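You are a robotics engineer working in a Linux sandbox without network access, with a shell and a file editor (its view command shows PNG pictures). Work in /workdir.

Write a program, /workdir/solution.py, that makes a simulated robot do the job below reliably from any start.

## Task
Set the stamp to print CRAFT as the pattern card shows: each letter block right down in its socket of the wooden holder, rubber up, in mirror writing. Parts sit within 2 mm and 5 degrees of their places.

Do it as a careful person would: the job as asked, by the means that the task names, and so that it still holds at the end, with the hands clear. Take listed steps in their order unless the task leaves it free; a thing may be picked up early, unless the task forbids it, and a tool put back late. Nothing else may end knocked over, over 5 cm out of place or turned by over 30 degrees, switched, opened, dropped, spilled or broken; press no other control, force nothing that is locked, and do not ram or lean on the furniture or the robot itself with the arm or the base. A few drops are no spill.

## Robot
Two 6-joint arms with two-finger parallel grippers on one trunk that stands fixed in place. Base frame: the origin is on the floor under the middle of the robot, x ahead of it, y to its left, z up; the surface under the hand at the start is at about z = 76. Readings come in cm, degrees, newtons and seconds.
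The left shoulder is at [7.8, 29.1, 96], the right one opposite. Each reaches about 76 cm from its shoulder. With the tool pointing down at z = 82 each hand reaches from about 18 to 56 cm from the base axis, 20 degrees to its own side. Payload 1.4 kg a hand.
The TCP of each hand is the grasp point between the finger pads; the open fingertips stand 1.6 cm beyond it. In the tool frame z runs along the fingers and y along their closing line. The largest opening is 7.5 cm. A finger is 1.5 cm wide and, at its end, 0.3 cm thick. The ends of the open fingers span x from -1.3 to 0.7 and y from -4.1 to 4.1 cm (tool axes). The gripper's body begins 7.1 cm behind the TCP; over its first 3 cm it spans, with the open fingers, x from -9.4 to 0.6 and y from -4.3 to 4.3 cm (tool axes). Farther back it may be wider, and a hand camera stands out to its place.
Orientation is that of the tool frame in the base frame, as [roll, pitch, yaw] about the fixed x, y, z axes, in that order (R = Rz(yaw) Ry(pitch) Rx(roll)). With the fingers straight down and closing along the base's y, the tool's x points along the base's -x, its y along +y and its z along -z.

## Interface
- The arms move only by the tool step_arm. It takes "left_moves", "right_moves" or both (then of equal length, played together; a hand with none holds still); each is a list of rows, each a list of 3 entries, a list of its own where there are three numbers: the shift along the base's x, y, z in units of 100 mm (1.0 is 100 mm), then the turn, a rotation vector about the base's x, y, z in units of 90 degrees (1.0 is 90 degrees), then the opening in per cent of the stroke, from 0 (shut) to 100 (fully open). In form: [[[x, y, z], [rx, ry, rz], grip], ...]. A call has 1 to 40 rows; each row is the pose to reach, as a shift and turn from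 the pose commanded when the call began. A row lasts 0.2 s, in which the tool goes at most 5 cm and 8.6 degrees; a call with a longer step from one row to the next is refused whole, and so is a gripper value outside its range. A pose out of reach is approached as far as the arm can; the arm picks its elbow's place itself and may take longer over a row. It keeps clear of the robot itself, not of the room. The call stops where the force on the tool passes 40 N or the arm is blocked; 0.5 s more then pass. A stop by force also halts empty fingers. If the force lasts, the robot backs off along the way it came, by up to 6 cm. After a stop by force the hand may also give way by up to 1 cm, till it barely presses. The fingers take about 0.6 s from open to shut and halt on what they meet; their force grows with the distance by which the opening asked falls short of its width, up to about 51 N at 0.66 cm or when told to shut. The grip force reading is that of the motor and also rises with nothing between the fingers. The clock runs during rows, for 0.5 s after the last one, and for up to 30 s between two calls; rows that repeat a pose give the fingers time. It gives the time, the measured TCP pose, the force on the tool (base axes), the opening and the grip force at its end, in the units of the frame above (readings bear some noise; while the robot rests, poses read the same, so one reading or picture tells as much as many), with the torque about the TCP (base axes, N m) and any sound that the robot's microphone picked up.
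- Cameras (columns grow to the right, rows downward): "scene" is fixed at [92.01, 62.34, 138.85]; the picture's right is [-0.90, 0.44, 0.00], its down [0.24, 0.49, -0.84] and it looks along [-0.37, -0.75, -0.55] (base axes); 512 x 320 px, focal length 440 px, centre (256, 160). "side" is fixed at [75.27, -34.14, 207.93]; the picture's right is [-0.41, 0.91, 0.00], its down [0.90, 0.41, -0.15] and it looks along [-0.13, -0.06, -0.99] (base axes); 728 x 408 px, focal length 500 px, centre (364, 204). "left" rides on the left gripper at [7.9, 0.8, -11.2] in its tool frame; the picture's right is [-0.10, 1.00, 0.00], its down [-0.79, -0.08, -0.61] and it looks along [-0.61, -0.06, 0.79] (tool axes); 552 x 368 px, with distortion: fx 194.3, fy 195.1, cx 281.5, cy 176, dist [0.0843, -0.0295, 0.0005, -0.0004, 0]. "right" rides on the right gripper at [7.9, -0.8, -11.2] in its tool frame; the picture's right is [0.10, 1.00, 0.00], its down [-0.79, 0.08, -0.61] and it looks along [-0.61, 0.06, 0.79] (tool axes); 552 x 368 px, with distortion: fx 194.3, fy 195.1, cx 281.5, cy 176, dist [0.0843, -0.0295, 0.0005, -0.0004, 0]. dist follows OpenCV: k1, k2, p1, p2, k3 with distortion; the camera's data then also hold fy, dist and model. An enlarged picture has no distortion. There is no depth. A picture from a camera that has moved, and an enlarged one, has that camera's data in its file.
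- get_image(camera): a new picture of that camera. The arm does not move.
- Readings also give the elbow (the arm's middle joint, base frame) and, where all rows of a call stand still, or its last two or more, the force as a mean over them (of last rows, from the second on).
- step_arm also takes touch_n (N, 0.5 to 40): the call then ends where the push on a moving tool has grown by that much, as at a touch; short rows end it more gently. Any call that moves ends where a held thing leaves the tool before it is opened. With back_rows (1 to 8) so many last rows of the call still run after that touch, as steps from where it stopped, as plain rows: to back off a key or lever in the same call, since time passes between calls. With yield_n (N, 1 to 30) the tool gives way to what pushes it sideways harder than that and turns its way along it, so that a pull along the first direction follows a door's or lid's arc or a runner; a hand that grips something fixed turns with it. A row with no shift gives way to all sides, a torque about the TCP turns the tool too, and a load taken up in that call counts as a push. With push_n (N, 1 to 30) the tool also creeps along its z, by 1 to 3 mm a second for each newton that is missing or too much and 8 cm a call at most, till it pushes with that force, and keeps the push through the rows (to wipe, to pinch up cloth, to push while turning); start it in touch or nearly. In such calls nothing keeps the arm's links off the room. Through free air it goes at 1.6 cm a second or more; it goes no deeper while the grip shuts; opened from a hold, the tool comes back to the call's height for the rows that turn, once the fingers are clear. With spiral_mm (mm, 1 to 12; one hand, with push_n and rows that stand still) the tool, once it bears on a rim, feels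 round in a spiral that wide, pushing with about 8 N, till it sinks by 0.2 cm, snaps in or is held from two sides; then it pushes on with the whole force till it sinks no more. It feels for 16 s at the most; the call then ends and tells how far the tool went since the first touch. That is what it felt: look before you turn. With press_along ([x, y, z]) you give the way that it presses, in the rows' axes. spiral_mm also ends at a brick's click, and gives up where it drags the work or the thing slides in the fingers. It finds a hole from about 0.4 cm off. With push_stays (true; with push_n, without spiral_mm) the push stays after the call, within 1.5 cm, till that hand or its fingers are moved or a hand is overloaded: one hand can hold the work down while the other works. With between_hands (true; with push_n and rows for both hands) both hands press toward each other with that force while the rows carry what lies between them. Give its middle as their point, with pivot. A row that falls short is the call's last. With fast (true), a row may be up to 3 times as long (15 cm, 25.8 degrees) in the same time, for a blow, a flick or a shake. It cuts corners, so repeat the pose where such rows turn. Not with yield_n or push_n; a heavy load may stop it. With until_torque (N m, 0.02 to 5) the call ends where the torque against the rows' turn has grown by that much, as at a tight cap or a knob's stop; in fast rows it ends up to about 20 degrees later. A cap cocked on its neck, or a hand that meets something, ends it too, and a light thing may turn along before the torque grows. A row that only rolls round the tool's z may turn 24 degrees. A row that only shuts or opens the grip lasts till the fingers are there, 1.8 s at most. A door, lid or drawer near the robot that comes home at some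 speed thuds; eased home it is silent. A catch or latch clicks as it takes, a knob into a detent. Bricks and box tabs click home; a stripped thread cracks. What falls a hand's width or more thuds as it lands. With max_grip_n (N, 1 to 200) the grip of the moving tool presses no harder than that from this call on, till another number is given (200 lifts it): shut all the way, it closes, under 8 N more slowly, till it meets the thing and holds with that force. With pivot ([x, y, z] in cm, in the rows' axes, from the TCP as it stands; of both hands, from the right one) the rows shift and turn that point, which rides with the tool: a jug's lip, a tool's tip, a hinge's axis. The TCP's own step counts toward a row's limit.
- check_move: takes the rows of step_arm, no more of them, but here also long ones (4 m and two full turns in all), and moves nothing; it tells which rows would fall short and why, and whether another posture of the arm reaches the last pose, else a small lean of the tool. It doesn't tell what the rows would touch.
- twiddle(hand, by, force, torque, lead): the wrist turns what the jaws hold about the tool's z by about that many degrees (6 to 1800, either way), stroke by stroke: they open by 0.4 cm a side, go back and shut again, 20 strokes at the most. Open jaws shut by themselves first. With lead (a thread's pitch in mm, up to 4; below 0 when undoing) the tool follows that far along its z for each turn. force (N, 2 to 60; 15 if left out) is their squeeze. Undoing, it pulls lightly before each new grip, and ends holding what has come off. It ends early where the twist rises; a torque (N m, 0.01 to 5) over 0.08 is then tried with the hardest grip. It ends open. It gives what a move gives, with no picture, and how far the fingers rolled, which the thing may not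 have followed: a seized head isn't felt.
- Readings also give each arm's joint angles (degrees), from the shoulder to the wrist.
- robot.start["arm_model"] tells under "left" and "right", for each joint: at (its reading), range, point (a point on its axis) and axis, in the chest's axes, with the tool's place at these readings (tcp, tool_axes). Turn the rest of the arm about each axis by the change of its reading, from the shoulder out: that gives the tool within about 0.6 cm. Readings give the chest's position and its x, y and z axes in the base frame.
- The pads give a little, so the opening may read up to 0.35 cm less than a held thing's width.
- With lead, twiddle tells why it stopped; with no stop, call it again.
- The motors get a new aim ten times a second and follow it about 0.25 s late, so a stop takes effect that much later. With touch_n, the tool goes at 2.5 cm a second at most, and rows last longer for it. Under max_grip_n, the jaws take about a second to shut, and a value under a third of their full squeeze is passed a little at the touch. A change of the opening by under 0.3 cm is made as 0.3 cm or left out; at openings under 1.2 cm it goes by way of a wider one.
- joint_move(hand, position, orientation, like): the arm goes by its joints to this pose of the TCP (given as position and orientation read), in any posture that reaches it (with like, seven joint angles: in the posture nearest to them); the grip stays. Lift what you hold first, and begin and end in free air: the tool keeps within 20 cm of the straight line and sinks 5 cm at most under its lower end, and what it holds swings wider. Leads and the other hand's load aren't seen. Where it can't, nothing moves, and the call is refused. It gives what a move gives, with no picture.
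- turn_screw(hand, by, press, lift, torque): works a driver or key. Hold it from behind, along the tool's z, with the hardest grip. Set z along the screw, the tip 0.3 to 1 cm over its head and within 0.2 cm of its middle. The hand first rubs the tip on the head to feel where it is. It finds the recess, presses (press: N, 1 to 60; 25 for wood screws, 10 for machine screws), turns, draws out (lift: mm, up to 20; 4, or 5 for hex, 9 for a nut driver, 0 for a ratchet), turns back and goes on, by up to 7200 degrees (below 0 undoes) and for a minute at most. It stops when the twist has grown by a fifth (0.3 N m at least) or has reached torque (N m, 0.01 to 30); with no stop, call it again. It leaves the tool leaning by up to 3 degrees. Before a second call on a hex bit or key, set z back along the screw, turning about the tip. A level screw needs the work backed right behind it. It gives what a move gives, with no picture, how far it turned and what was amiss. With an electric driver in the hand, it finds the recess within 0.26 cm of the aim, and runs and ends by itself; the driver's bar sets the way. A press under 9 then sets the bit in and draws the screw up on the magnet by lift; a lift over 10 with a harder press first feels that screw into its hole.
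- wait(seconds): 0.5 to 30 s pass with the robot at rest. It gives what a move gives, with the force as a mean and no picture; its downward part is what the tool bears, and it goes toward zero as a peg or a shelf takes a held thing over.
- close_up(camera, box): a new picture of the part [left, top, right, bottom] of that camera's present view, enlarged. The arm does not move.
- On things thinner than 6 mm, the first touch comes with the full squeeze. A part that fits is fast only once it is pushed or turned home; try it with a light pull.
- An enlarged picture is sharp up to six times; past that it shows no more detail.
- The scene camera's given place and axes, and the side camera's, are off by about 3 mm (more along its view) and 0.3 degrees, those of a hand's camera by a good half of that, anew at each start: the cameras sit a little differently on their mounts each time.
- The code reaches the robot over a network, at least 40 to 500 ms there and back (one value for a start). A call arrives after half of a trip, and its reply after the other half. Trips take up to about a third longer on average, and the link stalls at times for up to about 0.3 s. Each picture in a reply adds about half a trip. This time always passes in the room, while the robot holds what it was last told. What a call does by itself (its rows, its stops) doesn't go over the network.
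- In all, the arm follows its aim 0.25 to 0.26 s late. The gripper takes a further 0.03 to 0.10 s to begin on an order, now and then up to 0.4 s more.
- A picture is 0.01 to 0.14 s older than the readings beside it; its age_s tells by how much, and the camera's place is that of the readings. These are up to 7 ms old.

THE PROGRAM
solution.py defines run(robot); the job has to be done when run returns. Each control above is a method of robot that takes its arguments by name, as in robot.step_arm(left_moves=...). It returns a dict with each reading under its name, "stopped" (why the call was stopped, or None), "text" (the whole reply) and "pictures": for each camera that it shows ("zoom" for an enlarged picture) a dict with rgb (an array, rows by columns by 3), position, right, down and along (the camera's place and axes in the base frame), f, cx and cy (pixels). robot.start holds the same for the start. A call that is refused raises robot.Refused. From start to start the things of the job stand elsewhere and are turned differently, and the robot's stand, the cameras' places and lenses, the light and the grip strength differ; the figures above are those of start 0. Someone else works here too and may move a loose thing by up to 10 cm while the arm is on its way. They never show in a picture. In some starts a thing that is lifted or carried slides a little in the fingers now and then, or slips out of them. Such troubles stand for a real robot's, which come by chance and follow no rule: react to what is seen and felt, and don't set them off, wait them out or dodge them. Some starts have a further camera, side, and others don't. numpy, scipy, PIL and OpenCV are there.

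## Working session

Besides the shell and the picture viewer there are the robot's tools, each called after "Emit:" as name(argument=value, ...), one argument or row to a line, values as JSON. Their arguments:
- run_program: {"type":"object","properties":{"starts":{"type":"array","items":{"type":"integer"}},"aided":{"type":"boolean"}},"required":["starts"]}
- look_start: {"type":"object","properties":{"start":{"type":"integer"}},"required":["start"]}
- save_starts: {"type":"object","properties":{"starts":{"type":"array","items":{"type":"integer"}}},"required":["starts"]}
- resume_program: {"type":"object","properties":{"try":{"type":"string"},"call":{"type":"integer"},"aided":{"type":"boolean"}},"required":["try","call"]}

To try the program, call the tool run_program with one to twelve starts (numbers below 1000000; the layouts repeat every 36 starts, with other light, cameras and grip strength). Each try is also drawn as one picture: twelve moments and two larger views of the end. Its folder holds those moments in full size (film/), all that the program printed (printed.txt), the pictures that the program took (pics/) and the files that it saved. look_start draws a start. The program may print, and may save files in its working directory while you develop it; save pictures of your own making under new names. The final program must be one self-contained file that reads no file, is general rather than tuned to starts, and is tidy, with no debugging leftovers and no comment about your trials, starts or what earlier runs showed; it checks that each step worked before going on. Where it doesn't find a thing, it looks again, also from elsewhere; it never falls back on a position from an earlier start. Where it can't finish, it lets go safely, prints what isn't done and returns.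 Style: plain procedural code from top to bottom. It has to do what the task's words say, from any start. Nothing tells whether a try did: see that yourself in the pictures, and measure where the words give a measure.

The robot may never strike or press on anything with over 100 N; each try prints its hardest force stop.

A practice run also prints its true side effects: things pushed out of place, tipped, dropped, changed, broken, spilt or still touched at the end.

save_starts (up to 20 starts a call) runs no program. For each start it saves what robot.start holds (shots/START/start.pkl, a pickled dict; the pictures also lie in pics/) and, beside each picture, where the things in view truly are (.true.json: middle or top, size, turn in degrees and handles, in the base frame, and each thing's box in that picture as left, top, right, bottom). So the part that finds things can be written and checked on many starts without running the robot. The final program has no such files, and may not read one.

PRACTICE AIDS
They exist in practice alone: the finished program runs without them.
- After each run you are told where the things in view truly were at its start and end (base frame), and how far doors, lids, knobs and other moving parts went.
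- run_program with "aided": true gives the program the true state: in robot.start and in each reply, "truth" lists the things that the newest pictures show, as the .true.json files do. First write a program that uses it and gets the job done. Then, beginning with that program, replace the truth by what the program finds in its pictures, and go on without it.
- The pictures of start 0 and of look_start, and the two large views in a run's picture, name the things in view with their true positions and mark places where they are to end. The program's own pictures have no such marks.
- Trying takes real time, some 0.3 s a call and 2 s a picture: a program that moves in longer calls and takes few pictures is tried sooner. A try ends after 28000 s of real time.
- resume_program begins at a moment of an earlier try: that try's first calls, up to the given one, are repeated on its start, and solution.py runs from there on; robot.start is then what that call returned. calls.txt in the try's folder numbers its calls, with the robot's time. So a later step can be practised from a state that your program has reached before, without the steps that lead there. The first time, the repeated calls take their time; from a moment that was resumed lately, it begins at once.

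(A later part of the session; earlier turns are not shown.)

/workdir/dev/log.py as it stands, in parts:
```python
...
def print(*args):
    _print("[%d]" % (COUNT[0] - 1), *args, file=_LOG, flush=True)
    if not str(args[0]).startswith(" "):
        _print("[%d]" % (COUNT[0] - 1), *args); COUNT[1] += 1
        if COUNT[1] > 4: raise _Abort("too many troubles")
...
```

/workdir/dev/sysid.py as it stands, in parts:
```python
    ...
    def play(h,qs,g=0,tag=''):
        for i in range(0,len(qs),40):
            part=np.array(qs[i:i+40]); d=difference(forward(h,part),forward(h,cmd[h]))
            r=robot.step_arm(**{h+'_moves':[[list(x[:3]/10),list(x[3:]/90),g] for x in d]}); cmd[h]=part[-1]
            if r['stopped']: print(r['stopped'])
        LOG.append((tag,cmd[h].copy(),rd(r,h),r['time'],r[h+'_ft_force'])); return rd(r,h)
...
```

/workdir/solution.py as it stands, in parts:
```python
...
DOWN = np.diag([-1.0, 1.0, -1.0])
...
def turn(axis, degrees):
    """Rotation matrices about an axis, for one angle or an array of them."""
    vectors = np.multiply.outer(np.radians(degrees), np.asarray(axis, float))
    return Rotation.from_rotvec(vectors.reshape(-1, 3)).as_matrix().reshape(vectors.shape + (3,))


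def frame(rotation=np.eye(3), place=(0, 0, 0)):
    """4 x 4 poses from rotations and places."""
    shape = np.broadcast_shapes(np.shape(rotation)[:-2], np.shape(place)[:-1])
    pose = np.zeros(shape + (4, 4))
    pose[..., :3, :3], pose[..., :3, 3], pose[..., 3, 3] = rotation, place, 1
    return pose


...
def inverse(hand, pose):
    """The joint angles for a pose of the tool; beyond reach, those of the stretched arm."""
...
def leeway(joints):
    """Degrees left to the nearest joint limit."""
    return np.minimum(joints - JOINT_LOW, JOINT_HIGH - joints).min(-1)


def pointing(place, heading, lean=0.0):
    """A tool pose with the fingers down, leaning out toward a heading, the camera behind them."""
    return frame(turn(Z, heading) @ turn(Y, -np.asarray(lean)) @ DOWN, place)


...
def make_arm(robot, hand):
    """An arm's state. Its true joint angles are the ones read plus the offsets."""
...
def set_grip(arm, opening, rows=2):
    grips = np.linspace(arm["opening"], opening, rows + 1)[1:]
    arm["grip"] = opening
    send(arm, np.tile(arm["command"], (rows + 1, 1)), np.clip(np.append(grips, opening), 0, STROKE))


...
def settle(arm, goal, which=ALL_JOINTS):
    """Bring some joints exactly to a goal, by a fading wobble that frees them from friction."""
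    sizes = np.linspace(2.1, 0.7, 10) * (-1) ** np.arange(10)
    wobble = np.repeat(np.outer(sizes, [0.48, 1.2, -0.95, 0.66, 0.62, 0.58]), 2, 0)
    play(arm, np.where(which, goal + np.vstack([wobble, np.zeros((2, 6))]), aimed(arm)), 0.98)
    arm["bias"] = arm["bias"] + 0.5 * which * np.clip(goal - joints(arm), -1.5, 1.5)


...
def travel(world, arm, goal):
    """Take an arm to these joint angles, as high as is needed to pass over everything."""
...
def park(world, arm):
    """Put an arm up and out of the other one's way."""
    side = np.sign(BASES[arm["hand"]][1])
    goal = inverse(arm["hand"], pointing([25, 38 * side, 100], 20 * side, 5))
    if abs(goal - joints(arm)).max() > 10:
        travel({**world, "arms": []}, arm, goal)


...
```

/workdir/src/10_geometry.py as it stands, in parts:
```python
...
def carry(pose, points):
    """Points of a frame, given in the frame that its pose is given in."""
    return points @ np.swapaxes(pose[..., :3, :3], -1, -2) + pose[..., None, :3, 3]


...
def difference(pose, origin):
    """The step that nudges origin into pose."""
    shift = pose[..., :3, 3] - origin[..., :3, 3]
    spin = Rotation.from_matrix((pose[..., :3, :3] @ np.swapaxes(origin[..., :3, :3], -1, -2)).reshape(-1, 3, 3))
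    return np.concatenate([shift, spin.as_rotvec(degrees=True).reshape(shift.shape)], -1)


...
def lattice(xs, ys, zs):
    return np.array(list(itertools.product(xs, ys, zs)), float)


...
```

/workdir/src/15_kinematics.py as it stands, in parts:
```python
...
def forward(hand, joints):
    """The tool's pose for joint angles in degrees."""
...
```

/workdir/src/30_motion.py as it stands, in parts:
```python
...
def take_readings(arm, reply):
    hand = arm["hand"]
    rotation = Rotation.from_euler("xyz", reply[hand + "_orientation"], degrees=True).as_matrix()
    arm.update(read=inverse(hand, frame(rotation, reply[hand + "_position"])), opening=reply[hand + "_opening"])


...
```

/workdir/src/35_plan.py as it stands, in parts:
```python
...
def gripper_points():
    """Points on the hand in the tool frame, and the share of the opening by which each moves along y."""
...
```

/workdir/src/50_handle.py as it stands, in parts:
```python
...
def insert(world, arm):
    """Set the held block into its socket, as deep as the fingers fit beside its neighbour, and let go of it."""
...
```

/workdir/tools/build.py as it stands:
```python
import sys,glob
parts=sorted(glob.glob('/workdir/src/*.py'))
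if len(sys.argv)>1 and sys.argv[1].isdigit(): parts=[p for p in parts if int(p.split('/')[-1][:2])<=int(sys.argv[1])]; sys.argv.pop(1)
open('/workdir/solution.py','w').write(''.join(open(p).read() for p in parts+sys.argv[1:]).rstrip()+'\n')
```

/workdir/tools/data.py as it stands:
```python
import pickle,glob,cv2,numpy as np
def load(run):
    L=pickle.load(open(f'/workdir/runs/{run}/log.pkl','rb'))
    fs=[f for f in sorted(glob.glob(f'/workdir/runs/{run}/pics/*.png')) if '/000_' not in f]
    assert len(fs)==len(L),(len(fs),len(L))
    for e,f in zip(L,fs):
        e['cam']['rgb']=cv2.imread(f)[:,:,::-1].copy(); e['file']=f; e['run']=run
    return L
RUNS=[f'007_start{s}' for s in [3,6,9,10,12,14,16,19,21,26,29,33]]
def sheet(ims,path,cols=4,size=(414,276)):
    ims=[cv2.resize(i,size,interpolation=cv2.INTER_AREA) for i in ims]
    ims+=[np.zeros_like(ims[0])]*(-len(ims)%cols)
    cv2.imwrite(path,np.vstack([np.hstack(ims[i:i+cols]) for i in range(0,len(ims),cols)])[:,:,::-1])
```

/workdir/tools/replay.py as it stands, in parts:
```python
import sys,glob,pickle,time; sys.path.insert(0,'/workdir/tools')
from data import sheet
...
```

```bash
cd /workdir && grep -n -B4 -A2 "367.9" runs/016_start3/calls.txt; sed -n 160,176p runs/016_start3/log.txt | cut -c1-200; grep calibrated runs/016_start3/log.txt
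```

```text
201-201 352.6 s step_arm
202-202 355.2 s step_arm
203-203 355.5 s close_up
204-204 363.3 s step_arm
205:205 367.9 s step_arm
206-206 369.9 s step_arm
207-207 370.2 s close_up
[89]   down 0.3 [-0.17  0.06  0.03  0.2   0.26 -0.05]
[89]   down 0.7 [-0.05  0.12  0.    0.16  0.39  0.25]
[90]   saw A [33.  -2.  77.4] [32.77 -1.8  77.6 ] up [-0.02 -1.   -0.01] share 0.98 merit 13.69 sure 4.29 match 0.95 score 8.85
[90]   grasp A right askew/tilt/short 0.0 0.0 0.0 k 3 phi 40 cost 6.7 [ 63.  40.  13. -49. -50. -95.]
[90]   TEXT time: 367.9
left_position: [25.02, 37.72, 100.02]
left_orientation: [-179.7, 5.8, -157.9]
left_ft_force: [5.2, 0.2, 2.7]
left_wrist_torque: [0.1, -0.03, 0.11]
left_opening: 3.65
left_grip_force: 0.0
left_joint angles: [-22.3, -10.1, 0.0, 108.5, 75.9, 89.7, -0.2]
left_elbow: [3.6, 28.99, 122.0]
right
[90]   TRAVEL right [ 65.  34.   9. -38. -50. -98.] [-3.16 -2.79  1.18  1.59  3.22  4.96]
[91]   saw A [32.75 -1.76 77.65] [33.15 -2.05 77.52] up [-0.02 -1.   -0.  ] share 0.73 merit 16.41 sure 16.09 match 0.86 score 12.51
[91]   grasp A right askew/tilt/short 0.0 0.0 0.0 k 3 phi 40 cost 5.9 [ 63.  40.  13. -49. -50. -95.]
[7]  calibrated right 4 [ -0.    -0.42  -0.33   0.47  -0.54  -2.41  46.77 -14.91 -98.5 ] 1.2075124487930382
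[15]  calibrated left 4 [  0.24   0.11  -0.2    0.22   0.66  -2.41  46.56 -15.   -98.47] 1.827933074016872
```

```bash
cd /workdir && cat > dev/short.py <<'EOF'

np.set_printoptions(precision=2, suppress=True, linewidth=170)
def run(robot):
    hand = "right"
    arm = {"robot": robot, "hand": hand, "offsets": np.zeros(6), "bias": np.zeros(6), "held": None}
    take_readings(arm, robot.start)
    arm.update(command=arm["read"], grip=0)
    print(arm["read"])
    def check(goal):
        step = difference(forward(hand, np.array(goal, float)), forward(hand, arm["command"]))
        r = robot.check_move(right_moves=[[list(step[:3] / 10), list(step[3:] / 90), 0]])
        print(goal, {k: v for k, v in r.items() if k != "pictures"})
    check([65, 34, 9, -38, -50, -96])
    check([55, 34, 9, -38, -50, -96])
    check([65, 34, 9, -38, -30, -96])
    check([65, 34, 9, -38, -50, -60])
    real = robot.step_arm
    def spy(**kw):
        r = real(**kw)
        print(list(r), r["text"][r["text"].index("chest axes"):])
        return r
    class R: step_arm = staticmethod(spy)
    arm["robot"] = R
    play(arm, [np.array([65, 24, 9, -38, -50, -96.]), np.array([65, 34, 9, -38, -50, -96.])])
    print(arm["read"])
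    r = spy(right_moves=[[[0, 0, 0], [0, 0, 0], 0]] * 3)
    take_readings(arm, r); print(arm["read"])
EOF
python3 tools/build.py 30 dev/short.py
```

```text
(no output)
```

Emit:
run_program(
  starts=[3],
  aided=true,
)

```text
start 3: the program ran to its end; ended at 7 s after 6 calls; force stops 0; side effects: none; picture: runs/017_start3/film.png
truly, at the start (base frame, cm): stamp holder middle [46.4, -15.1, 77.5], turned -99.0 degrees; red letter block middle [38.3, -11.3, 77.5], turned -5.0 degrees; yellow letter block middle [59.7, -12.1, 77.5], turned -105.0 degrees; blue letter block middle [54.8, 17.7, 77.4], turned -13.0 degrees; green letter block middle [36.5, 9.1, 77.5], turned -50.0 degrees; orange letter block middle [50.3, 7.6, 78.3], turned -111.0 degrees; stamp pattern card middle [42.5, -35.6, 81.5], turned -119.0 degrees; purple letter block middle [49.0, 2.8, 78.3], turned -13.0 degrees; white letter block middle [43.8, 6.6, 78.3], turned -97.0 degrees; letter board middle [46.7, 5.9, 76.4], turned -103.0 degrees; folded paper strip middle [69.5, -16.6, 76.4], its own corners [[58.7, -18.5, 76.0], [74.0, -17.6, 76.2], [77.4, -14.5, 76.3], [58.7, -15.7, 76.1]], 94% lying open; felt pen middle [61.7, 23.2, 76.6], turned -175.0 degrees
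truly, at the end (base frame, cm): stamp holder middle [46.4, -15.1, 77.5], turned -99.0 degrees; red letter block middle [38.3, -11.3, 77.5], turned -5.0 degrees; yellow letter block middle [59.7, -12.1, 77.5], turned -105.0 degrees; blue letter block middle [54.8, 17.7, 77.4], turned -13.0 degrees; green letter block middle [36.5, 9.1, 77.5], turned -50.0 degrees; orange letter block middle [50.3, 7.6, 78.3], turned -111.0 degrees; white letter block middle [43.8, 6.6, 78.3], turned -97.0 degrees; letter board middle [46.7, 5.9, 76.4], turned -103.0 degrees; purple letter block middle [49.0, 2.8, 78.3], turned -13.0 degrees; pen cap middle [62.2, 17.8, 76.6], turned -175.0 degrees; stamp pattern card middle [42.5, -35.6, 81.5], turned -119.0 degrees; felt pen middle [61.7, 23.2, 76.6], turned -175.0 degrees; folded paper strip middle [69.5, -16.6, 76.4], its own corners [[58.7, -18.5, 76.0], [74.0, -17.6, 76.2], [77.4, -14.5, 76.3], [58.7, -15.7, 76.1]], 94% lying open; paper strip middle [74.9, -2.8, 76.1], its own corners [[89.7, -5.1, 76.2], [60.8, 1.9, 76.2], [60.2, -0.7, 76.1], [89.0, -7.6, 76.1]], 100% lying open
foot_top_z': [76.8, 79.9]}, {'name': 'stamp pattern card', 'centre': [42.5, -35.6, 81.5], 'size': [20.0, 9.6, 11.1], 'yaw': -119.0, 'tilt': 0, 'foot_top_z': [76.0, 87.1]}, {'name': 'purple letter block', 'centre': [49.0, 2.8, 78.3], 'size': [2.2, 2.8, 3.1], 'yaw': -13.0, 'tilt': 0, 'foot_top_z': [76.8, 79.9]}, {'name': 'white letter block', 'centre': [43.8, 6.6, 78.3], 'size': [2.2, 2.8, 3.1], 'yaw': -97.0, 'tilt': 0, 'foot_top_z': [76.8, 79.9]}, {'name': 'letter board', 'centre': [46.7, 5.9, 76.4], 'size': [20.0, 12.5, 0.8], 'yaw': -103.0, 'tilt': 0, 'foot_top_z': [76.0, 76.8]}, {'name': 'folded paper strip', 'centre': [69.5, -16.6, 76.4], 'corners': [[77.1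, -17.6, 76.2], [77.4, -14.5, 76.3], [58.7, -15.7, 76.1], [58.7, -18.5, 76.0]], 'top_z': 76.9, 'own_corners': [[58.7, -18.5, 76.0], [74.0, -17.6, 76.2], [77.4, -14.5, 76.3], [58.7, -15.7, 76.1]], 'lies_open': 0.94}, {'name': 'felt pen', 'centre': [61.7, 23.2, 76.6], 'size': [1.2, 1.2, 12.5], 'yaw': -175.0, 'tilt': 90, 'foot_top_z': [75.8, 77.5]}]}
['stopped', 'text', 'time', 'left_position', 'left_orientation', 'left_ft_force', 'left_wrist_torque', 'left_opening', 'left_grip_force', 'left_joint angles', 'left_elbow', 'right_position', 'right_orientation', 'right_ft_force', 'right_wrist_torque', 'right_opening', 'right_grip_force', 'right_joint angles', 'right_elbow', 'right hand out of reach, approached as far as the arm can', "right joints allow a turn about the tool's z of", 'chest position', 'chest axes', 'truth', 'pictures'] chest axes: [[1.0, 0.0, 0.0], [0.0, 1.0, 0.0], [0.0, 0.0, 1.0]]
  TEXT time: 5.2
left_position: [28.88, 42.43, 97.94]
left_orientation: [179.8, -0.3, -179.4]
left_ft_force: [0.5, 0.2, 0.1]
left_wrist_torque: [0.01, 0.0, -0.01]
left_opening: 7.49
left_grip_force: 0.0
left_joint angles: [-24.4, 6.2, 0.0, 98.2, 75.8, 90.3, -23.9]
left_elbow: [10.4, 32.0, 122.2]
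right_posi
[ 64.87  30.18   9.42 -37.87 -48.76 -95.11]
['stopped', 'text', 'time', 'left_position', 'left_orientation', 'left_ft_force', 'left_mean force', 'left_wrist_torque', 'left_opening', 'left_grip_force', 'left_joint angles', 'left_elbow', 'right_position', 'right_orientation', 'right_ft_force', 'right_mean force', 'right_wrist_torque', 'right_opening', 'right_grip_force', 'right_joint angles', 'right_elbow', "right joints allow a turn about the tool's z of", 'chest position', 'chest axes', 'truth', 'pictures'] chest axes: [[1.0, 0.0, 0.0], [0.0, 1.0, 0.0], [0.0, 0.0, 1.0]]
[ 64.88  30.26   9.36 -37.97 -49.01 -95.77]
```

```bash
cd /workdir && python3 - <<'EOF'
import re
s=open('runs/017_start3/printed.txt').read()
for l in s.split('\n')[:6]:
    print(l.split("'truth'")[0][:1500]); print()
EOF
```

```text
[ 15.12  11.97   1.05 -13.05   0.51 -14.82]

[65, 34, 9, -38, -50, -96] {'stopped': None, 'text': "right hand would fall short: row 1 (row 1: the arm would meet the robot's body; short by 1.5 cm and 3.0 degrees; no clear posture reaches the last pose from here; it does with the tool turned by [-8.0, 5.0, -12.0] degrees about the base axes)", 'right hand would fall short': "row 1 (row 1: the arm would meet the robot's body; short by 1.5 cm and 3.0 degrees; no clear posture reaches the last pose from here; it does with the tool turned by [-8.0, 5.0, -12.0] degrees about the base axes)", 

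[55, 34, 9, -38, -50, -96] {'stopped': None, 'text': 'every row is in reach', 'every row is in reach': '', 

[65, 34, 9, -38, -30, -96] {'stopped': None, 'text': 'every row is in reach', 'every row is in reach': '', 

[65, 34, 9, -38, -50, -60] {'stopped': None, 'text': 'every row is in reach', 'every row is in reach': '', 

['stopped', 'text', 'time', 'left_position', 'left_orientation', 'left_ft_force', 'left_wrist_torque', 'left_opening', 'left_grip_force', 'left_joint angles', 'left_elbow', 'right_position', 'right_orientation', 'right_ft_force', 'right_wrist_torque', 'right_opening', 'right_grip_force', 'right_joint angles', 'right_elbow', 'right hand out of reach, approached as far as the arm can', "right joints allow a turn about the tool's z of", 'chest position', 'chest axes', 
```

```bash
cd /workdir && cat > dev/short.py <<'EOF'

import pickle
np.set_printoptions(precision=2, suppress=True, linewidth=170)
def run(robot):
    arms = [make_arm(robot, hand) for hand in ("right", "left")]
    world = {"arms": arms, "holder": None, "card": None, "blocks": {}, "seated": []}
    arm = arms[0]; hand = "right"
    set_grip(arm, 4)
    park(world, arms[1])
    home = inverse(hand, pointing([38, -8, 95], 30, 5))
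    travel(world, arm, home)
    settle(arm, home); print("settled", arm["read"] - arm["command"]); arm["bias"] *= 0
    dice = np.random.default_rng(1)
    out = []
    while len(out) < 900:
        place = dice.uniform([18, -40, 77], [42, 25, 92])
        rot = turn(Z, dice.uniform(0, 360)) @ turn(Y, dice.uniform(0, 62)) @ turn(Z, dice.uniform(0, 360)) @ DOWN
        q = inverse(hand, frame(rot, place))
        if leeway(q) < 2: continue
        steps = difference(forward(hand, np.linspace(arm["command"], q, 7)[1:]), forward(hand, arm["command"]))
        r = robot.check_move(right_moves=[[list(step[:3] / 10), list(step[3:] / 90), 55] for step in steps])
        out.append((q, r["text"]))
    pickle.dump(out, open("checks.pkl", "wb"))
    play(arm, [np.array([65, 24, 9, -38, -50, -96.]), np.array([68, 34, 9, -38, -50, -96.])])
    print("after short", arm["read"])
    arm["command"] = arm["read"]
    play(arm, [home]); settle(arm, home); print("settled", arm["read"] - arm["command"]); arm["bias"] *= 0
    pose = forward(hand, home)
    r = robot.joint_move(hand=hand, position=list(pose[:3, 3]), orientation=list(Rotation.from_matrix(pose[:3, :3]).as_euler("xyz", degrees=True)))
    take_readings(arm, r); arm["command"] = home
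    print("joint_move", arm["read"] - home, [k for k in r if not k.startswith(("left_", "right_"))], r["time"])
    settle(arm, home); print("settled", arm["read"] - arm["command"]); arm["bias"] *= 0
    settle(arm, home); print("settled", arm["read"] - arm["command"]); arm["bias"] *= 0
EOF
python3 tools/build.py 35 dev/short.py; sed -i '/# DEBUG$/d' solution.py
```

```text
(no output)
```

Emit:
run_program(
  starts=[3],
  aided=true,
)

```text
start 3: the program ran to its end; ended at 328 s after 910 calls; force stops 0; side effects: none; picture: runs/018_start3/film.png
truly, at the start (base frame, cm): stamp holder middle [46.4, -15.1, 77.5], turned -99.0 degrees; red letter block middle [38.3, -11.3, 77.5], turned -5.0 degrees; yellow letter block middle [59.7, -12.1, 77.5], turned -105.0 degrees; blue letter block middle [54.8, 17.7, 77.4], turned -13.0 degrees; green letter block middle [36.5, 9.1, 77.5], turned -50.0 degrees; orange letter block middle [50.3, 7.6, 78.3], turned -111.0 degrees; stamp pattern card middle [42.5, -35.6, 81.5], turned -119.0 degrees; purple letter block middle [49.0, 2.8, 78.3], turned -13.0 degrees; white letter block middle [43.8, 6.6, 78.3], turned -97.0 degrees; letter board middle [46.7, 5.9, 76.4], turned -103.0 degrees; folded paper strip middle [69.5, -16.6, 76.4], its own corners [[58.7, -18.5, 76.0], [74.0, -17.6, 76.2], [77.4, -14.5, 76.3], [58.7, -15.7, 76.1]], 94% lying open; felt pen middle [61.7, 23.2, 76.6], turned -175.0 degrees
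truly, at the end (base frame, cm): stamp holder middle [46.4, -15.1, 77.5], turned -99.0 degrees; red letter block middle [38.3, -11.3, 77.5], turned -5.0 degrees; yellow letter block middle [59.7, -12.1, 77.5], turned -105.0 degrees; blue letter block middle [54.8, 17.7, 77.4], turned -13.0 degrees; green letter block middle [36.5, 9.1, 77.5], turned -50.0 degrees; orange letter block middle [50.3, 7.6, 78.3], turned -111.0 degrees; purple letter block middle [49.0, 2.8, 78.3], turned -13.0 degrees; white letter block middle [43.8, 6.6, 78.3], turned -97.0 degrees; letter board middle [46.7, 5.9, 76.4], turned -103.0 degrees; stamp pattern card middle [42.5, -35.6, 81.5], turned -119.0 degrees; folded paper strip middle [69.5, -16.6, 76.4], its own corners [[58.7, -18.5, 76.0], [74.0, -17.6, 76.2], [77.4, -14.5, 76.3], [58.7, -15.7, 76.1]], 94% lying open; pen cap middle [62.2, 17.8, 76.6], turned -175.0 degrees; paper strip middle [74.9, -2.8, 76.1], its own corners [[89.7, -5.1, 76.2], [60.8, 1.9, 76.2], [60.2, -0.7, 76.1], [89.0, -7.6, 76.1]], 100% lying open; paper strip middle [75.3, -2.0, 76.1], its own corners [[90.2, -2.0, 76.3], [60.6, 0.4, 76.1], [60.4, -2.2, 76.1], [90.0, -4.2, 76.2]], 100% lying open; folded paper strip middle [76.6, -10.0, 76.5], its own corners [[76.9, -1.7, 76.3], [73.8, -17.7, 76.2], [77.1, -14.4, 76.3], [80.4, 0.3, 76.1]], 94% lying open; paper strip middle [75.5, 0.8, 76.0], its own corners [[90.5, 0.9, 76.1], [60.8, 3.3, 76.1], [60.6, 0.7, 76.1], [90.2, -1.7, 76.1]], 100% lying open
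settled [ 0.14  0.08  0.21  0.02  0.01 -0.15]
after short [ 66.87  29.94   9.03 -37.81 -49.04 -95.45]
settled [-0.09 -0.4   1.92 -2.21 -0.13  0.19]
joint_move [-0.07 -0.4   1.38 -1.08 -0.09  0.17] ['stopped', 'text', 'time', 'chest position', 'chest axes', 'truth', 'pictures'] 316.9
settled [-0.01  0.36  0.02  0.13  0.03 -0.09]
settled [-0.08  0.05  0.33  0.02  0.13 -0.03]
```

```bash
cd /workdir && cat > tools/t_body.py <<'EOF'
import sys; sys.path.insert(0,'/workdir/tools')
from replay import *
import re,collections
out=pickle.load(open('runs/018_start3/checks.pkl','rb'))
print(collections.Counter(re.sub(r'[-0-9.]+','N',t.split(';')[0].split('(')[-1]) for q,t in out).most_common(10))
q=np.array([o[0] for o in out]); bad=np.array(['body' in o[1] for o in out])
T=forward('right',q)
pts,sl=gripper_points(); pts=pts+np.outer(4*sl,Y)
extra=np.vstack([lattice([-4.4],[0],[-16.6,-20])])
P=carry(T,np.vstack([pts,extra]))
for hy in (0,5,10,15,20,25,30,40):
  for x0 in (0,5,10,15):
    d=np.hypot(np.maximum(P[...,0]-x0,0),np.maximum(abs(P[...,1])-hy,0)).min(1)
    best=min((((d<t)!=bad).sum(),t) for t in np.arange(0,30,.25))
    print(hy,x0,best,'max bad',np.sort(d[bad])[-4:])
print(bad.sum())
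mx=P[...,0].min(1); i=P[...,0].argmin(1)
for k in np.argsort(-mx*bad)[:15]: print(q[k].round(),T[k,:3,3],P[k,i[k]],out[k][1][28:110])
EOF
python3 tools/t_body.py
```

```text
[('every row is in reach', 796), ("row N: the arm would meet the robot's body", 104)]
0 0 (np.int64(98), np.float64(8.0)) max bad [37.55 39.83 40.73 41.24]
0 5 (np.int64(100), np.float64(3.0)) max bad [35.47 38.11 38.62 39.28]
0 10 (np.int64(101), np.float64(0.5)) max bad [34.01 36.97 36.99 37.81]
0 15 (np.int64(101), np.float64(0.25)) max bad [32.95 35.94 36.37 36.83]
5 0 (np.int64(94), np.float64(10.25)) max bad [33.22 35.29 36.22 36.6 ]
5 5 (np.int64(96), np.float64(4.0)) max bad [30.86 33.35 34.07 34.62]
5 10 (np.int64(100), np.float64(0.25)) max bad [29.16 32.07 32.18 32.99]
5 15 (np.int64(104), np.float64(0.0)) max bad [27.95 31.   31.42 31.94]
10 0 (np.int64(86), np.float64(10.25)) max bad [29.11 30.75 31.85 31.99]
10 5 (np.int64(90), np.float64(5.5)) max bad [26.38 28.67 29.57 30.07]
10 10 (np.int64(95), np.float64(0.25)) max bad [24.37 27.17 27.47 28.21]
10 15 (np.int64(104), np.float64(0.0)) max bad [23.29 26.08 26.5  26.99]
15 0 (np.int64(86), np.float64(7.75)) max bad [24.99 26.38 27.51 27.63]
15 5 (np.int64(87), np.float64(4.0)) max bad [22.12 24.12 25.04 25.45]
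15 10 (np.int64(94), np.float64(0.25)) max bad [19.69 22.31 22.89 23.48]
15 15 (np.int64(104), np.float64(0.0)) max bad [18.33 21.19 21.54 22.07]
20 0 (np.int64(87), np.float64(7.25)) max bad [20.84 22.28 23.25 23.42]
20 5 (np.int64(87), np.float64(2.5)) max bad [18.23 19.57 20.73 20.82]
20 10 (np.int64(95), np.float64(0.25)) max bad [15.21 17.54 18.42 18.89]
20 15 (np.int64(104), np.float64(0.0)) max bad [13.4  16.37 16.55 17.2 ]
25 0 (np.int64(82), np.float64(9.25)) max bad [17.47 18.04 19.25 19.35]
25 5 (np.int64(85), np.float64(2.5)) max bad [13.86 15.28 16.35 16.5 ]
25 10 (np.int64(94), np.float64(0.25)) max bad [11.18 12.94 13.86 14.32]
25 15 (np.int64(104), np.float64(0.0)) max bad [ 8.56 11.56 11.71 12.4 ]
30 0 (np.int64(77), np.float64(7.75)) max bad [15.14 15.48 15.59 15.66]
30 5 (np.int64(78), np.float64(4.25)) max bad [10.66 11.43 12.28 12.29]
30 10 (np.int64(91), np.float64(0.25)) max bad [7.06 8.39 9.67 9.68]
30 15 (np.int64(104), np.float64(0.0)) max bad [4.12 6.58 7.38 7.71]
40 0 (np.int64(76), np.float64(8.0)) max bad [14.24 14.41 14.76 15.66]
40 5 (np.int64(77), np.float64(2.25)) max bad [ 9.24  9.41  9.76 10.66]
40 10 (np.int64(89), np.float64(0.25)) max bad [4.24 4.41 4.76 5.66]
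40 15 (np.int64(104), np.float64(0.0)) max bad [0.   0.   0.   0.66]
104
[ 48.  41.  18. -40.  27. -93.] [18.32  0.68 78.95] [15.66 -0.19 78.6 ]  row 6 (row 6: the arm would meet the robot's body; short by 0.6 cm and 2.0 degree
[  15.   12.   62. -101.   47.   -3.] [ 26.59 -11.68  81.4 ] [ 14.76 -22.17  87.07]  row 6 (row 6: the arm would meet the robot's body; short by 0.4 cm and 1.0 degree
[ 63.  35.  20. -97. -19. -45.] [30.59 13.52 80.99] [14.41 10.57 84.39]  row 6 (row 6: the arm would meet the robot's body; short by 1.0 cm and 2.0 degree
[  -7.    3.   67.  -64.   -2. -109.] [ 23.23 -28.54  77.42] [ 14.24 -35.13  87.45]  row 6 (row 6: the arm would meet the robot's body; short by 0.6 cm and 2.0 degree
[-19.  -8.  67. -55.  -3. 112.] [ 19.38 -39.63  80.13] [ 13.76 -29.33  89.47]  row 6 (row 6: the arm would meet the robot's body; short by 1.4 cm and 2.0 degree
[ 70.  33.  15. -51. -58. -80.] [30.25  1.31 84.41] [13.56  2.54 82.96]  row 6 (row 6: the arm would meet the robot's body; short by 2.1 cm and 14.0 degre
[ 67.  46.  13. -54. -49. -21.] [29.63 -4.04 77.44] [13.54 -5.99 81.84]  row 6 (row 6: the arm would meet the robot's body; short by 1.1 cm and 4.0 degree
[ 71.  54. -19. -73. -12. -23.] [26.56 24.97 81.06] [13.38 15.27 84.82]  row 6 (row 6: the arm would meet the robot's body; short by 1.1 cm and 1.0 degree
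[ 55.  34.  32. -28. -16.  99.] [ 23.99 -19.58  79.81] [ 13.37 -14.53  89.13]  row 6 (row 6: the arm would meet the robot's body; short by 2.6 cm and 16.0 degre
[ 70.  43.  12. -98.  13.  -6.] [19.72 20.2  78.63] [13.16  5.07 81.83]  row 6 (row 6: the arm would meet the robot's body; short by 1.7 cm and 3.0 degree
[ 16.  -9.  74. -68.  -1.  83.] [ 21.25 -30.54  78.47] [ 13.14 -21.01  89.93]  row 6 (row 6: the arm would meet the robot's body; short by 1.5 cm and 3.0 degree
[ 80.  80. -57. -12. -39.  14.] [25.09 12.59 78.22] [13.1  24.29 80.89]  row 6 (row 6: the arm would meet the robot's body; short by 1.1 cm and 3.0 degree
[ 67.  34.  11. -44.  12.  31.] [18.26  1.55 80.47] [13.07 10.57 91.27]  row 6 (row 6: the arm would meet the robot's body; short by 1.7 cm and 5.0 degree
[  65.   33.   38. -112.  -30.  -34.] [29.48  6.14 77.17] [13.01  2.97 78.05]  row 6 (row 6: the arm would meet the robot's body; short by 2.0 cm and 5.0 degree
[-14.  -4.  80. -85.  28. -65.] [ 21.97 -22.19  79.91] [ 12.95 -19.02  93.72]  row 6 (row 6: the arm would meet the robot's body; short by 0.4 cm and 1.0 degree
```

```bash
cd /workdir && cat >> tools/t_body.py <<'EOF'
print('---')
for lo in range(6,18): s=(mx>=lo)&(mx<lo+1); print(lo,s.sum(),bad[s].sum())
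print(carry(forward('right',np.array([65,34,9,-38,-50,-96.])),pts)[:,0].min())
EOF
python3 tools/t_body.py | sed -n '/---/,$p'; cat tools/truth.py | head -30; python3 - <<'EOF'
import json,glob
for s in range(36):
    T={}
    for f in glob.glob(f'/workdir/shots/{s}/pics/*.true.json'):
        d=json.load(open(f)); d=d if isinstance(d,list) else d.get('things',d)
        for t in d: T[t['name']]=t
    h=T['stamp holder']
    print(s,'H',h['centre'][:2],h['yaw'],' '.join('%s(%d,%d%s)'%(l,*T[n+' letter block']['centre'][:2],'t' if T[n+' letter block']['tilt']>20 else '') for l,n in zip('CRAFT',('red','yellow','blue','green','orange'))))
EOF
```

```text
---
6 13 8
7 19 12
8 26 11
9 23 9
10 26 6
11 33 8
12 43 11
13 38 10
14 29 3
15 36 1
16 43 0
17 36 0
14.874143588869991
import json,glob,pickle,numpy as np
def truth(s):
    T={}
    for f in sorted(glob.glob(f'/workdir/shots/{s}/pics/*.true.json')):
        for t in json.load(open(f))['things']:
            T.setdefault(t['name'],t)
    return T
def start(s): return pickle.load(open(f'/workdir/shots/{s}/start.pkl','rb'))
0 H [44.1, -3.9] -89.0 C(32,-1) R(53,0) A(48,23) F(34,11) T(46,18)
1 H [50.4, -19.9] -117.0 C(38,-7) R(62,-16) A(68,8) F(38,6) T(51,2)
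2 H [38.7, -12.2] -85.0 C(31,0) R(49,-17) A(56,14) F(36,13) T(42,10)
3 H [46.4, -15.1] -99.0 C(38,-11) R(59,-12) A(54,17t) F(36,9) T(50,7)
4 H [36.5, -19.6] -100.0 C(25,-18) R(46,-12) A(42,8) F(27,4) T(42,3)
5 H [45.5, -12.2] -105.0 C(41,4) R(63,0) A(60,17) F(40,26) T(46,13)
6 H [52.3, -17.0] -89.0 C(41,-17) R(64,-4) A(56,15) F(50,18) T(54,6)
7 H [45.8, -5.6] -87.0 C(29,-2) R(53,-2) A(42,25) F(38,20) T(46,18)
8 H [44.8, -7.6] -77.0 C(45,5) R(54,4) A(52,27) F(32,20) T(48,16)
9 H [50.7, -8.5] -66.0 C(37,6t) R(70,1) A(66,23) F(37,23t) T(49,16)
10 H [43.8, -14.2] -70.0 C(33,-14) R(50,0t) A(29,11) F(39,22) T(44,10)
11 H [51.5, -14.8] -50.0 C(46,-1) R(58,1) A(60,17) F(37,-4) T(53,10)
12 H [53.1, -19.1] -93.0 C(42,-11) R(58,-7) A(57,14t) F(40,1) T(57,4)
13 H [50.7, -8.9] -93.0 C(42,1) R(50,6) A(63,21) F(38,11) T(54,17)
14 H [42.2, -16.7] -89.0 C(39,-6t) R(45,-2) A(53,6) F(41,14) T(46,8)
15 H [50.6, -23.9] -109.0 C(38,-8) R(49,-9) A(57,12) F(45,15) T(53,0)
16 H [50.0, -22.0] -84.0 C(32,-8) R(48,-13t) A(59,6) F(49,14) T(51,1)
17 H [52.2, -6.5] -104.0 C(41,2) R(50,5) A(53,22) F(37,22) T(54,18)
18 H [42.3, -26.7] -98.0 C(35,-8) R(54,-14) A(29,7) F(41,13) T(45,-3)
19 H [46.4, -18.9] -89.0 C(48,-8t) R(60,-10) A(52,11) F(38,8) T(44,6)
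20 H [43.4, -9.5] -112.0 C(37,7) R(60,-3) A(63,19) F(45,20) T(46,14)
21 H [39.2, -21.6] -104.0 C(30,-7t) R(41,-10) A(55,6) F(37,12t) T(44,1)
22 H [41.3, -22.6] -88.0 C(32,-16) R(61,-11) A(51,5) F(38,8) T(42,2)
23 H [41.4, -17.7] -92.0 C(33,-3) R(53,-11) A(51,11) F(35,14) T(49,5)
24 H [41.3, -14.2] -94.0 C(28,-3) R(50,-7) A(44,21) F(28,9) T(43,10)
25 H [35.0, -18.3] -90.0 C(36,-4) R(42,-10) A(52,13) F(25,-4) T(38,7)
26 H [49.2, -23.3] -60.0 C(36,-10) R(63,-14) A(56,2t) F(40,6) T(49,0)
27 H [53.1, -20.2] -93.0 C(43,-16) R(67,-7) A(51,10) F(36,-7) T(54,3)
28 H [40.0, -13.4] -89.0 C(48,-11) R(54,-8) A(49,21) F(31,10) T(46,10)
29 H [47.5, -18.6] -103.0 C(32,1) R(50,-5) A(52,17) F(38,15t) T(47,5)
30 H [41.6, -23.9] -102.0 C(31,-23) R(50,-14) A(39,4) F(27,-8) T(39,0)
31 H [52.9, -15.2] -68.0 C(42,-14) R(68,-7) A(51,21) F(38,1) T(54,6)
32 H [43.3, -13.5] -91.0 C(37,-1) R(45,0) A(60,16) F(39,21) T(47,10)
33 H [43.2, -17.4] -81.0 C(32,-12) R(50,-12) A(46,15t) F(33,7) T(47,6)
34 H [52.1, -19.1] -103.0 C(34,3) R(45,-7) A(54,17) F(44,11) T(50,4)
35 H [50.2, -27.0] -103.0 C(34,-12) R(60,-16) A(61,0) F(36,9) T(51,-2)
```

```bash
cd /workdir && cat > tools/t_ins.py <<'EOF'
import sys,re,glob,numpy as np
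np.set_printoptions(precision=2,suppress=True,linewidth=170)
rows={l:[] for l in 'CRAFT'}
for run in sys.argv[1:]:
    L=open(run+'/log.txt').read().split('\n'); letter=None; fits=[]; land=None; lands=0
    for l in L:
        m=re.match(r'\[(\d+)\]\s+held (\w)',l)
        if m: letter=m[2]
        m=re.match(r'\[(\d+)\]\s+landing \[(.*?)\]',l)
        if m: land=np.array(m[2].split(),float); fits=[]; lands+=1
        m=re.match(r'\[(\d+)\]\s+fit \[(.*?)\]',l)
        if m: fits.append((int(m[1]),np.array(m[2].split(),float)))
        if ' seated C' in l and land is not None and fits:
            rows[letter].append((run[5:],lands,land,fits)); land=None; lands=0
for l in rows:
    for run,lands,land,fits in rows[l]: print(l,run.ljust(12),lands,land[[0,1,3,4,5]],fits[-1][0],len(fits),fits[-1][1])
EOF
python3 tools/t_ins.py runs/01[56]*
```

```text
C 015_start0   4 [-0.02  0.05 -0.09  0.32 -0.1 ] 79 4 [ 0.06  0.03  2.12 -0.32  0.05 -0.47]
C 015_start10  2 [-0.05 -0.04 -0.59 -0.1   0.04] 61 5 [ 0.02 -0.08  1.72 -0.64  0.22  0.25]
C 015_start19  2 [-0.01 -0.04 -0.69  0.37  0.18] 69 4 [ 0.18 -0.34  1.77 -0.81 -0.24  0.29]
C 015_start7   3 [ 0.01  0.02 -0.47 -0.12 -0.06] 62 5 [ 0.26 -0.05  1.47 -0.5   1.26  1.48]
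C 016_start1   2 [ 0.01  0.01 -0.56  0.04  0.07] 65 5 [ 0.13 -0.23  1.75 -0.51 -0.47  0.06]
C 016_start12  4 [ 0.01  0.05 -0.46  0.03  0.13] 64 5 [ 0.18 -0.    2.08 -0.02 -0.02 -0.02]
C 016_start14  3 [-0.04  0.04  0.05  0.35  0.25] 66 4 [-0.01 -0.17  1.86 -0.2  -0.04 -0.29]
C 016_start3   2 [-0.01 -0.02 -0.57 -0.08 -0.07] 70 4 [ 0.32 -0.37  1.79 -0.18  0.32  0.42]
C 016_start31  5 [ 0.02 -0.05  0.45 -0.44  0.09] 75 4 [-0.15 -0.18  1.55 -0.68  0.25  0.27]
C 016_start5   5 [ 0.01 -0.03 -0.65  0.19  0.05] 73 5 [ 0.04 -0.38  1.69 -0.4   0.11  0.33]
C 016_start6   5 [ 0.01 -0.02 -0.54 -0.24 -0.07] 67 4 [-0.08 -0.07  1.78 -0.26 -0.18  0.1 ]
C 016_start9   5 [-0.1   0.12  0.11  0.61 -0.26] 95 4 [-0.03 -0.    2.06  0.11  0.15  0.09]
R 015_start0   3 [-0.05  0.03 -0.91 -0.31 -0.01] 97 4 [-0.06 -0.29  1.53 -0.59  1.26  0.33]
R 015_start10  2 [-0.01 -0.   -0.73  0.12 -0.11] 90 5 [-0.08 -0.12  2.13  0.28 -1.09 -0.46]
R 015_start19  3 [-0.03  0.03 -0.4  -0.3  -0.16] 96 4 [-0.04 -0.18  1.76  0.23 -0.56 -0.38]
R 015_start7   4 [-0.05  0.02 -0.55  2.08 -0.18] 93 5 [ 0.1  -0.07  1.8  -0.25 -0.06  0.25]
R 016_start1   3 [ 0.02  0.   -0.22 -0.73  0.11] 98 4 [-0.02 -0.18  1.89  0.14 -0.19 -0.09]
R 016_start12  2 [ 0.04 -0.06 -0.62 -0.09 -0.28] 89 4 [-0.17 -0.08  1.95  0.21 -0.7  -0.15]
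R 016_start14  2 [ 0.01 -0.04 -0.32 -0.41 -0.45] 121 4 [-0.03 -0.07  1.8   0.12 -0.27 -0.11]
R 016_start3   5 [-0.05 -0.    0.13 -0.35 -0.13] 80 1 [ 0.09  0.02  0.3  -0.5   0.43  1.45]
R 016_start31  2 [-0.02 -0.02 -0.72  0.25  0.23] 114 5 [-0.05 -0.16  1.91  0.17 -0.32 -0.4 ]
R 016_start5   2 [-0.01  0.01  0.38 -0.56 -0.03] 100 4 [-0.14 -0.21  1.95  0.07 -0.05  0.32]
R 016_start6   3 [-0.    0.07 -0.31 -0.48 -0.02] 95 4 [-0.07  0.09  2.4   0.67 -0.26 -0.08]
R 016_start9   2 [-0.01 -0.07 -0.54  0.01  0.06] 121 5 [ 0.02 -0.09  1.75 -0.   -0.25 -0.15]
A 015_start0   3 [-0.03 -0.02 -0.4   1.64  0.06] 117 5 [-0.01 -0.07  1.26 -0.36  0.76  0.22]
A 015_start10  3 [-0.    0.06 -0.17 -0.37  0.02] 118 4 [-0.01 -0.24  1.73 -0.27 -0.24 -0.34]
A 015_start19  3 [-0.06  0.01  0.04 -0.43 -0.09] 123 4 [ 0.07 -0.18  1.7   0.02 -0.23 -0.08]
A 015_start7   4 [ 0.06 -0.01 -0.5  -0.16  0.11] 115 5 [-0.43 -0.11  1.2  -3.35  0.57 -0.36]
A 016_start1   2 [-0.02 -0.05  0.09 -0.5  -0.23] 114 4 [ 0.13 -0.2   1.83 -0.14 -0.2   0.15]
A 016_start12  3 [-0.04 -0.03 -0.28 -0.63  0.17] 109 5 [ 0.11 -0.14  2.19  0.49  0.41  0.4 ]
A 016_start14  2 [ 0.01  0.   -0.25 -0.53 -0.08] 148 5 [ 0.12 -0.21  1.85 -0.14 -0.02  0.11]
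A 016_start31  5 [-0.01  0.01 -0.03 -0.31 -0.01] 138 5 [ 0.08  0.12  2.14  0.34 -0.33  0.05]
A 016_start5   2 [-0.02  0.06  0.18 -0.31  0.4 ] 127 5 [-0.02 -0.1   1.79  0.05 -0.21 -0.1 ]
A 016_start6   4 [ 0.04 -0.05 -0.5  -0.66 -0.09] 123 4 [ 0.19  0.06  1.75 -0.11 -0.09  0.27]
A 016_start9   5 [-0.   -0.08 -0.3  -0.14  0.02] 153 4 [ 0.17 -0.09  1.56 -0.36  0.38 -0.  ]
F 015_start0   2 [ 0.03  0.05 -0.19  0.54 -0.03] 134 4 [ 0.01 -0.07  1.74 -0.12  0.31 -0.21]
F 015_start10  2 [ 0.04 -0.06 -0.23 -0.18 -0.06] 124 2 [-0.03  0.03 -0.01  0.13  0.34 -0.53]
F 015_start19  3 [ 0.05  0.01  0.   -0.22  0.1 ] 142 4 [ 0.32 -0.27  1.59 -0.15  0.14 -0.09]
F 015_start7   3 [ 0.06 -0.03 -3.21 -1.33 -0.24] 136 5 [-0.16 -0.17  1.43 -0.23  1.02  0.16]
F 016_start1   5 [ 0.03 -0.09 -0.67  1.2   0.01] 140 5 [-0.02 -0.13  1.88 -3.09 -0.29  0.51]
F 016_start12  4 [ 0.    0.01 -0.25  1.82 -0.09] 138 4 [ 0.21 -0.13  1.84 -0.3   0.12  0.16]
F 016_start14  4 [ 0.02 -0.07 -0.41  0.13 -0.11] 179 5 [ 0.02  0.03  1.73 -0.39  0.09  0.23]
F 016_start31  2 [ 0.01 -0.01 -0.46 -0.24  0.  ] 165 5 [-0.02  0.01  2.11  0.07  0.57  0.51]
F 016_start5   3 [-0.06  0.01  0.   -0.01  0.13] 152 5 [-0.16 -0.08  0.81 -2.06 -0.16 -0.97]
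F 016_start6   4 [ 0.02  0.   -0.49  0.23 -0.09] 158 5 [ 0.04 -0.38  1.51 -0.44 -0.02  0.4 ]
F 016_start9   3 [ 0.02 -0.02 -0.76  1.8  -0.16] 182 5 [ 0.01 -0.32  1.72 -0.22  0.13  0.08]
T 015_start0   10 [-0.08 -0.1  -0.15  1.67  0.02] 160 1 [ 0.05  0.04  0.52 -0.24  1.52 -0.09]
T 015_start19  2 [-0.02 -0.03 -0.06  0.92  0.05] 148 2 [-0.13 -0.14  0.28  0.01  0.71  0.99]
T 015_start7   5 [ 0.04  0.02 -0.55  0.66  0.2 ] 148 2 [ 0.12  0.27 -0.31 -1.48 -1.39 -1.39]
T 016_start1   4 [-0.02 -0.04 -3.03 -0.47 -0.01] 148 1 [-0.05 -0.04  0.62 -3.09 -0.61  0.37]
T 016_start12  4 [-0.02 -0.03 -0.64  0.56  0.27] 148 2 [-0.03  0.07  0.07  0.18  0.17 -0.01]
T 016_start14  2 [ 0.   -0.01 -0.98  0.05  0.1 ] 183 1 [-0.12 -0.08  0.67 -0.99  0.83  0.  ]
T 016_start31  2 [-0.04  0.   -0.59  0.67  0.15] 171 2 [-0.06  0.01  0.02  0.26  0.99  0.02]
T 016_start5   5 [-0.1  -0.11 -1.31 -0.6  -0.18] 162 1 [-0.01 -0.19  0.64 -1.85 -0.71 -0.18]
T 016_start6   2 [ 0.01 -0.03  0.12 -0.09  0.14] 164 2 [-0.03 -0.    0.05  0.21  0.15  0.02]
T 016_start9   2 [-0.05 -0.04 -0.09  0.31  0.1 ] 188 2 [-0.07  0.03  0.05  0.35  0.07 -0.29]
```

```bash
cd /workdir && tools/lg 016_start5 45 76 "holder|settled|saw" | head -50
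```

```text
[46] held C [ 0.03 0. -0.05 -0.31 0.17 0.03] share 0.98 share 0.99 sure 10.02 match 0.88 score 8.22
[46] fit [-0.13 0.2 1.65 0.15 0.71 0.06] opening 2.1
[46] landing [ 0.01 -0.03 -0.05 -0.65 0.19 0.05] height 0.55
[48] held C [ 0.11 -0.01 -0.13 -0.04 1.04 0.03] share 0.98 share 0.98 sure 10.01 match 0.88 score 7.95
[48] fit [-0.01 0.05 0.75 -0.88 -0.18 0.63] opening 2.1
[50] held C [ 0.1 -0.01 -0.13 -0.26 1.05 0.05] share 0.99 share 0.99 sure 9.94 match 0.88 score 7.03
[50] fit [-0.03 0.08 -0.1 -0.41 0.01 0.63] opening 2.1
[51] seated C [-0. 0. 0. 0. -0. -0.26] share 0.55 match 0.87 reverse 0.39
[51] seated R [-0. 0. 0.6 0. -0. -0. ] share 0.00 match -0.05 reverse 0.07
[51] seated A [ 0. -0. 0. 0. -0. -0.] share 0.00 match 0.20 reverse 0.24
[51] seated F [ 0.01 0. -0.25 0. -0.01 -0.08] share 0.00 match 0.27 reverse 0.22
[51] seated T [ 0. 0. 1. 0. -0. -0.] share 0.00 match -0.12 reverse 0.48
[51] grasp R left 0.0 0.0 0.0 k 3 phi 320 cost 6.0 [-27. 66. -39. -68. 0. 0.]
[52] grasp R left 0.0 0.0 0.0 k 3 phi 320 cost 5.1 [-28. 68. -42. -66. 1. 2.]
[53] at grasp [-0.1 0.34 0.12 0.01 0.26 -0.07] seen shift [-0.02 -0.17 0.02]
[54] at grasp [-0.04 0.11 0. 0.09 0.14 -0.2 ] seen shift [ 0.04 -0.06 -0.11]
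[54] opening 2.12 [-0.03 0.13 0.02 0.09 0.14 -0.2 ]
[55] held R [-0.01 -0.13 0.26 -0.03 3.89 -0.02] share 0.97 share 0.94 sure 1.17 match 0.83 score 6.71
[55] rest [36.5 -3. 77.4] up [0. 0. 1.] tip 10 cost 4.2 [-47. 30. 26. -90. -2. -3.]
[55] rest [36.5 -3. 77.4] up [0. 0. 1.] tip 10 cost 4.2 [-47. 30. 26. -90. -2. -3.]
[56] held R [-0.03 -0. 0.04 -0.04 -0.6 0.02] share 0.96 share 0.80 sure 1.37 match 0.42 score 7.01
[56] rest [36.5 -3. 77.4] up [0. 0. 1.] tip 10 cost 4.2 [-47. 31. 25. -89. -2. -3.]
[57] taken 0.00
[57] down 0.3 [ 0.01 0.15 -0.14 0.36 0.27 0.4 ]
[57] down 0.7 [ 0.14 0.03 -0.17 -0.03 -0.05 0.4 ]
[59] grasp R right 0.0 0.0 0.0 k 1 phi 0 cost 1.1 [ 47. 41. 2. -43. 0. 84.]
[61] grasp R right 0.0 0.0 0.0 k 1 phi 0 cost 0.2 [ 49. 42. -0. -42. -0. 81.]
[63] grasp R right 0.0 0.0 0.0 k 1 phi 0 cost 0.2 [ 49. 42. 0. -42. -0. 81.]
[64] at grasp [-0.32 0.03 -0.29 -0.06 0.33 0.25] seen shift [ 0.1 -0.01 0.14]
[65] at grasp [-0.16 0.18 0.1 0.28 0.13 0.17] seen shift [-0.05 -0.05 -0.17]
[65] opening 2.12 [-0.15 0.18 0.1 0.28 0.12 0.07]
[66] held R [-0.04 -0.13 -0.09 0.35 0.32 0.19] share 0.68 share 0.74 sure 9.06 match 0.75 score 7.11
[66] rest [36.5 -9. 77.4] up [0. 0. 1.] tip 0 cost 3.1 [ 28. 32. 19. -51. -1. -98.]
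[69] held R [-0.03 0. 0.06 -0.26 0.81 -0.21] share 0.98 share 0.98 sure 10.06 match 0.85 score 8.35
[69] fit [-0.3 -0.25 7.5 1.15 1.34 1.06] opening 2.1
[71] held R [-0.02 0. 0.1 -0.46 0.14 -0.24] share 0.98 share 0.98 sure 10.00 match 0.86 score 8.10
[71] fit [-0.15 -0.19 3.73 0.09 0.09 0.23] opening 2.1
[73] held R [ 0.05 -0.01 0.03 -0.29 1.06 -0.31] share 0.98 share 0.98 sure 9.87 match 0.85 score 7.66
[73] fit [ 0.04 -0.38 1.69 -0.4 0.11 0.33] opening 2.1
[73] landing [ 0.22 -0.6 -0.05 -1.19 -0.48 0.31] height 0.59
[75] held R [-0.03 0. 0.11 -0.43 0.15 -0.22] share 0.97 share 0.98 sure 10.00 match 0.86 score 8.18
[75] fit [-0.19 0.18 1.66 1.11 -0. -0.01] opening 2.1
[75] landing [-0.01 0.01 -0.05 0.38 -0.56 -0.03] height 0.56
```

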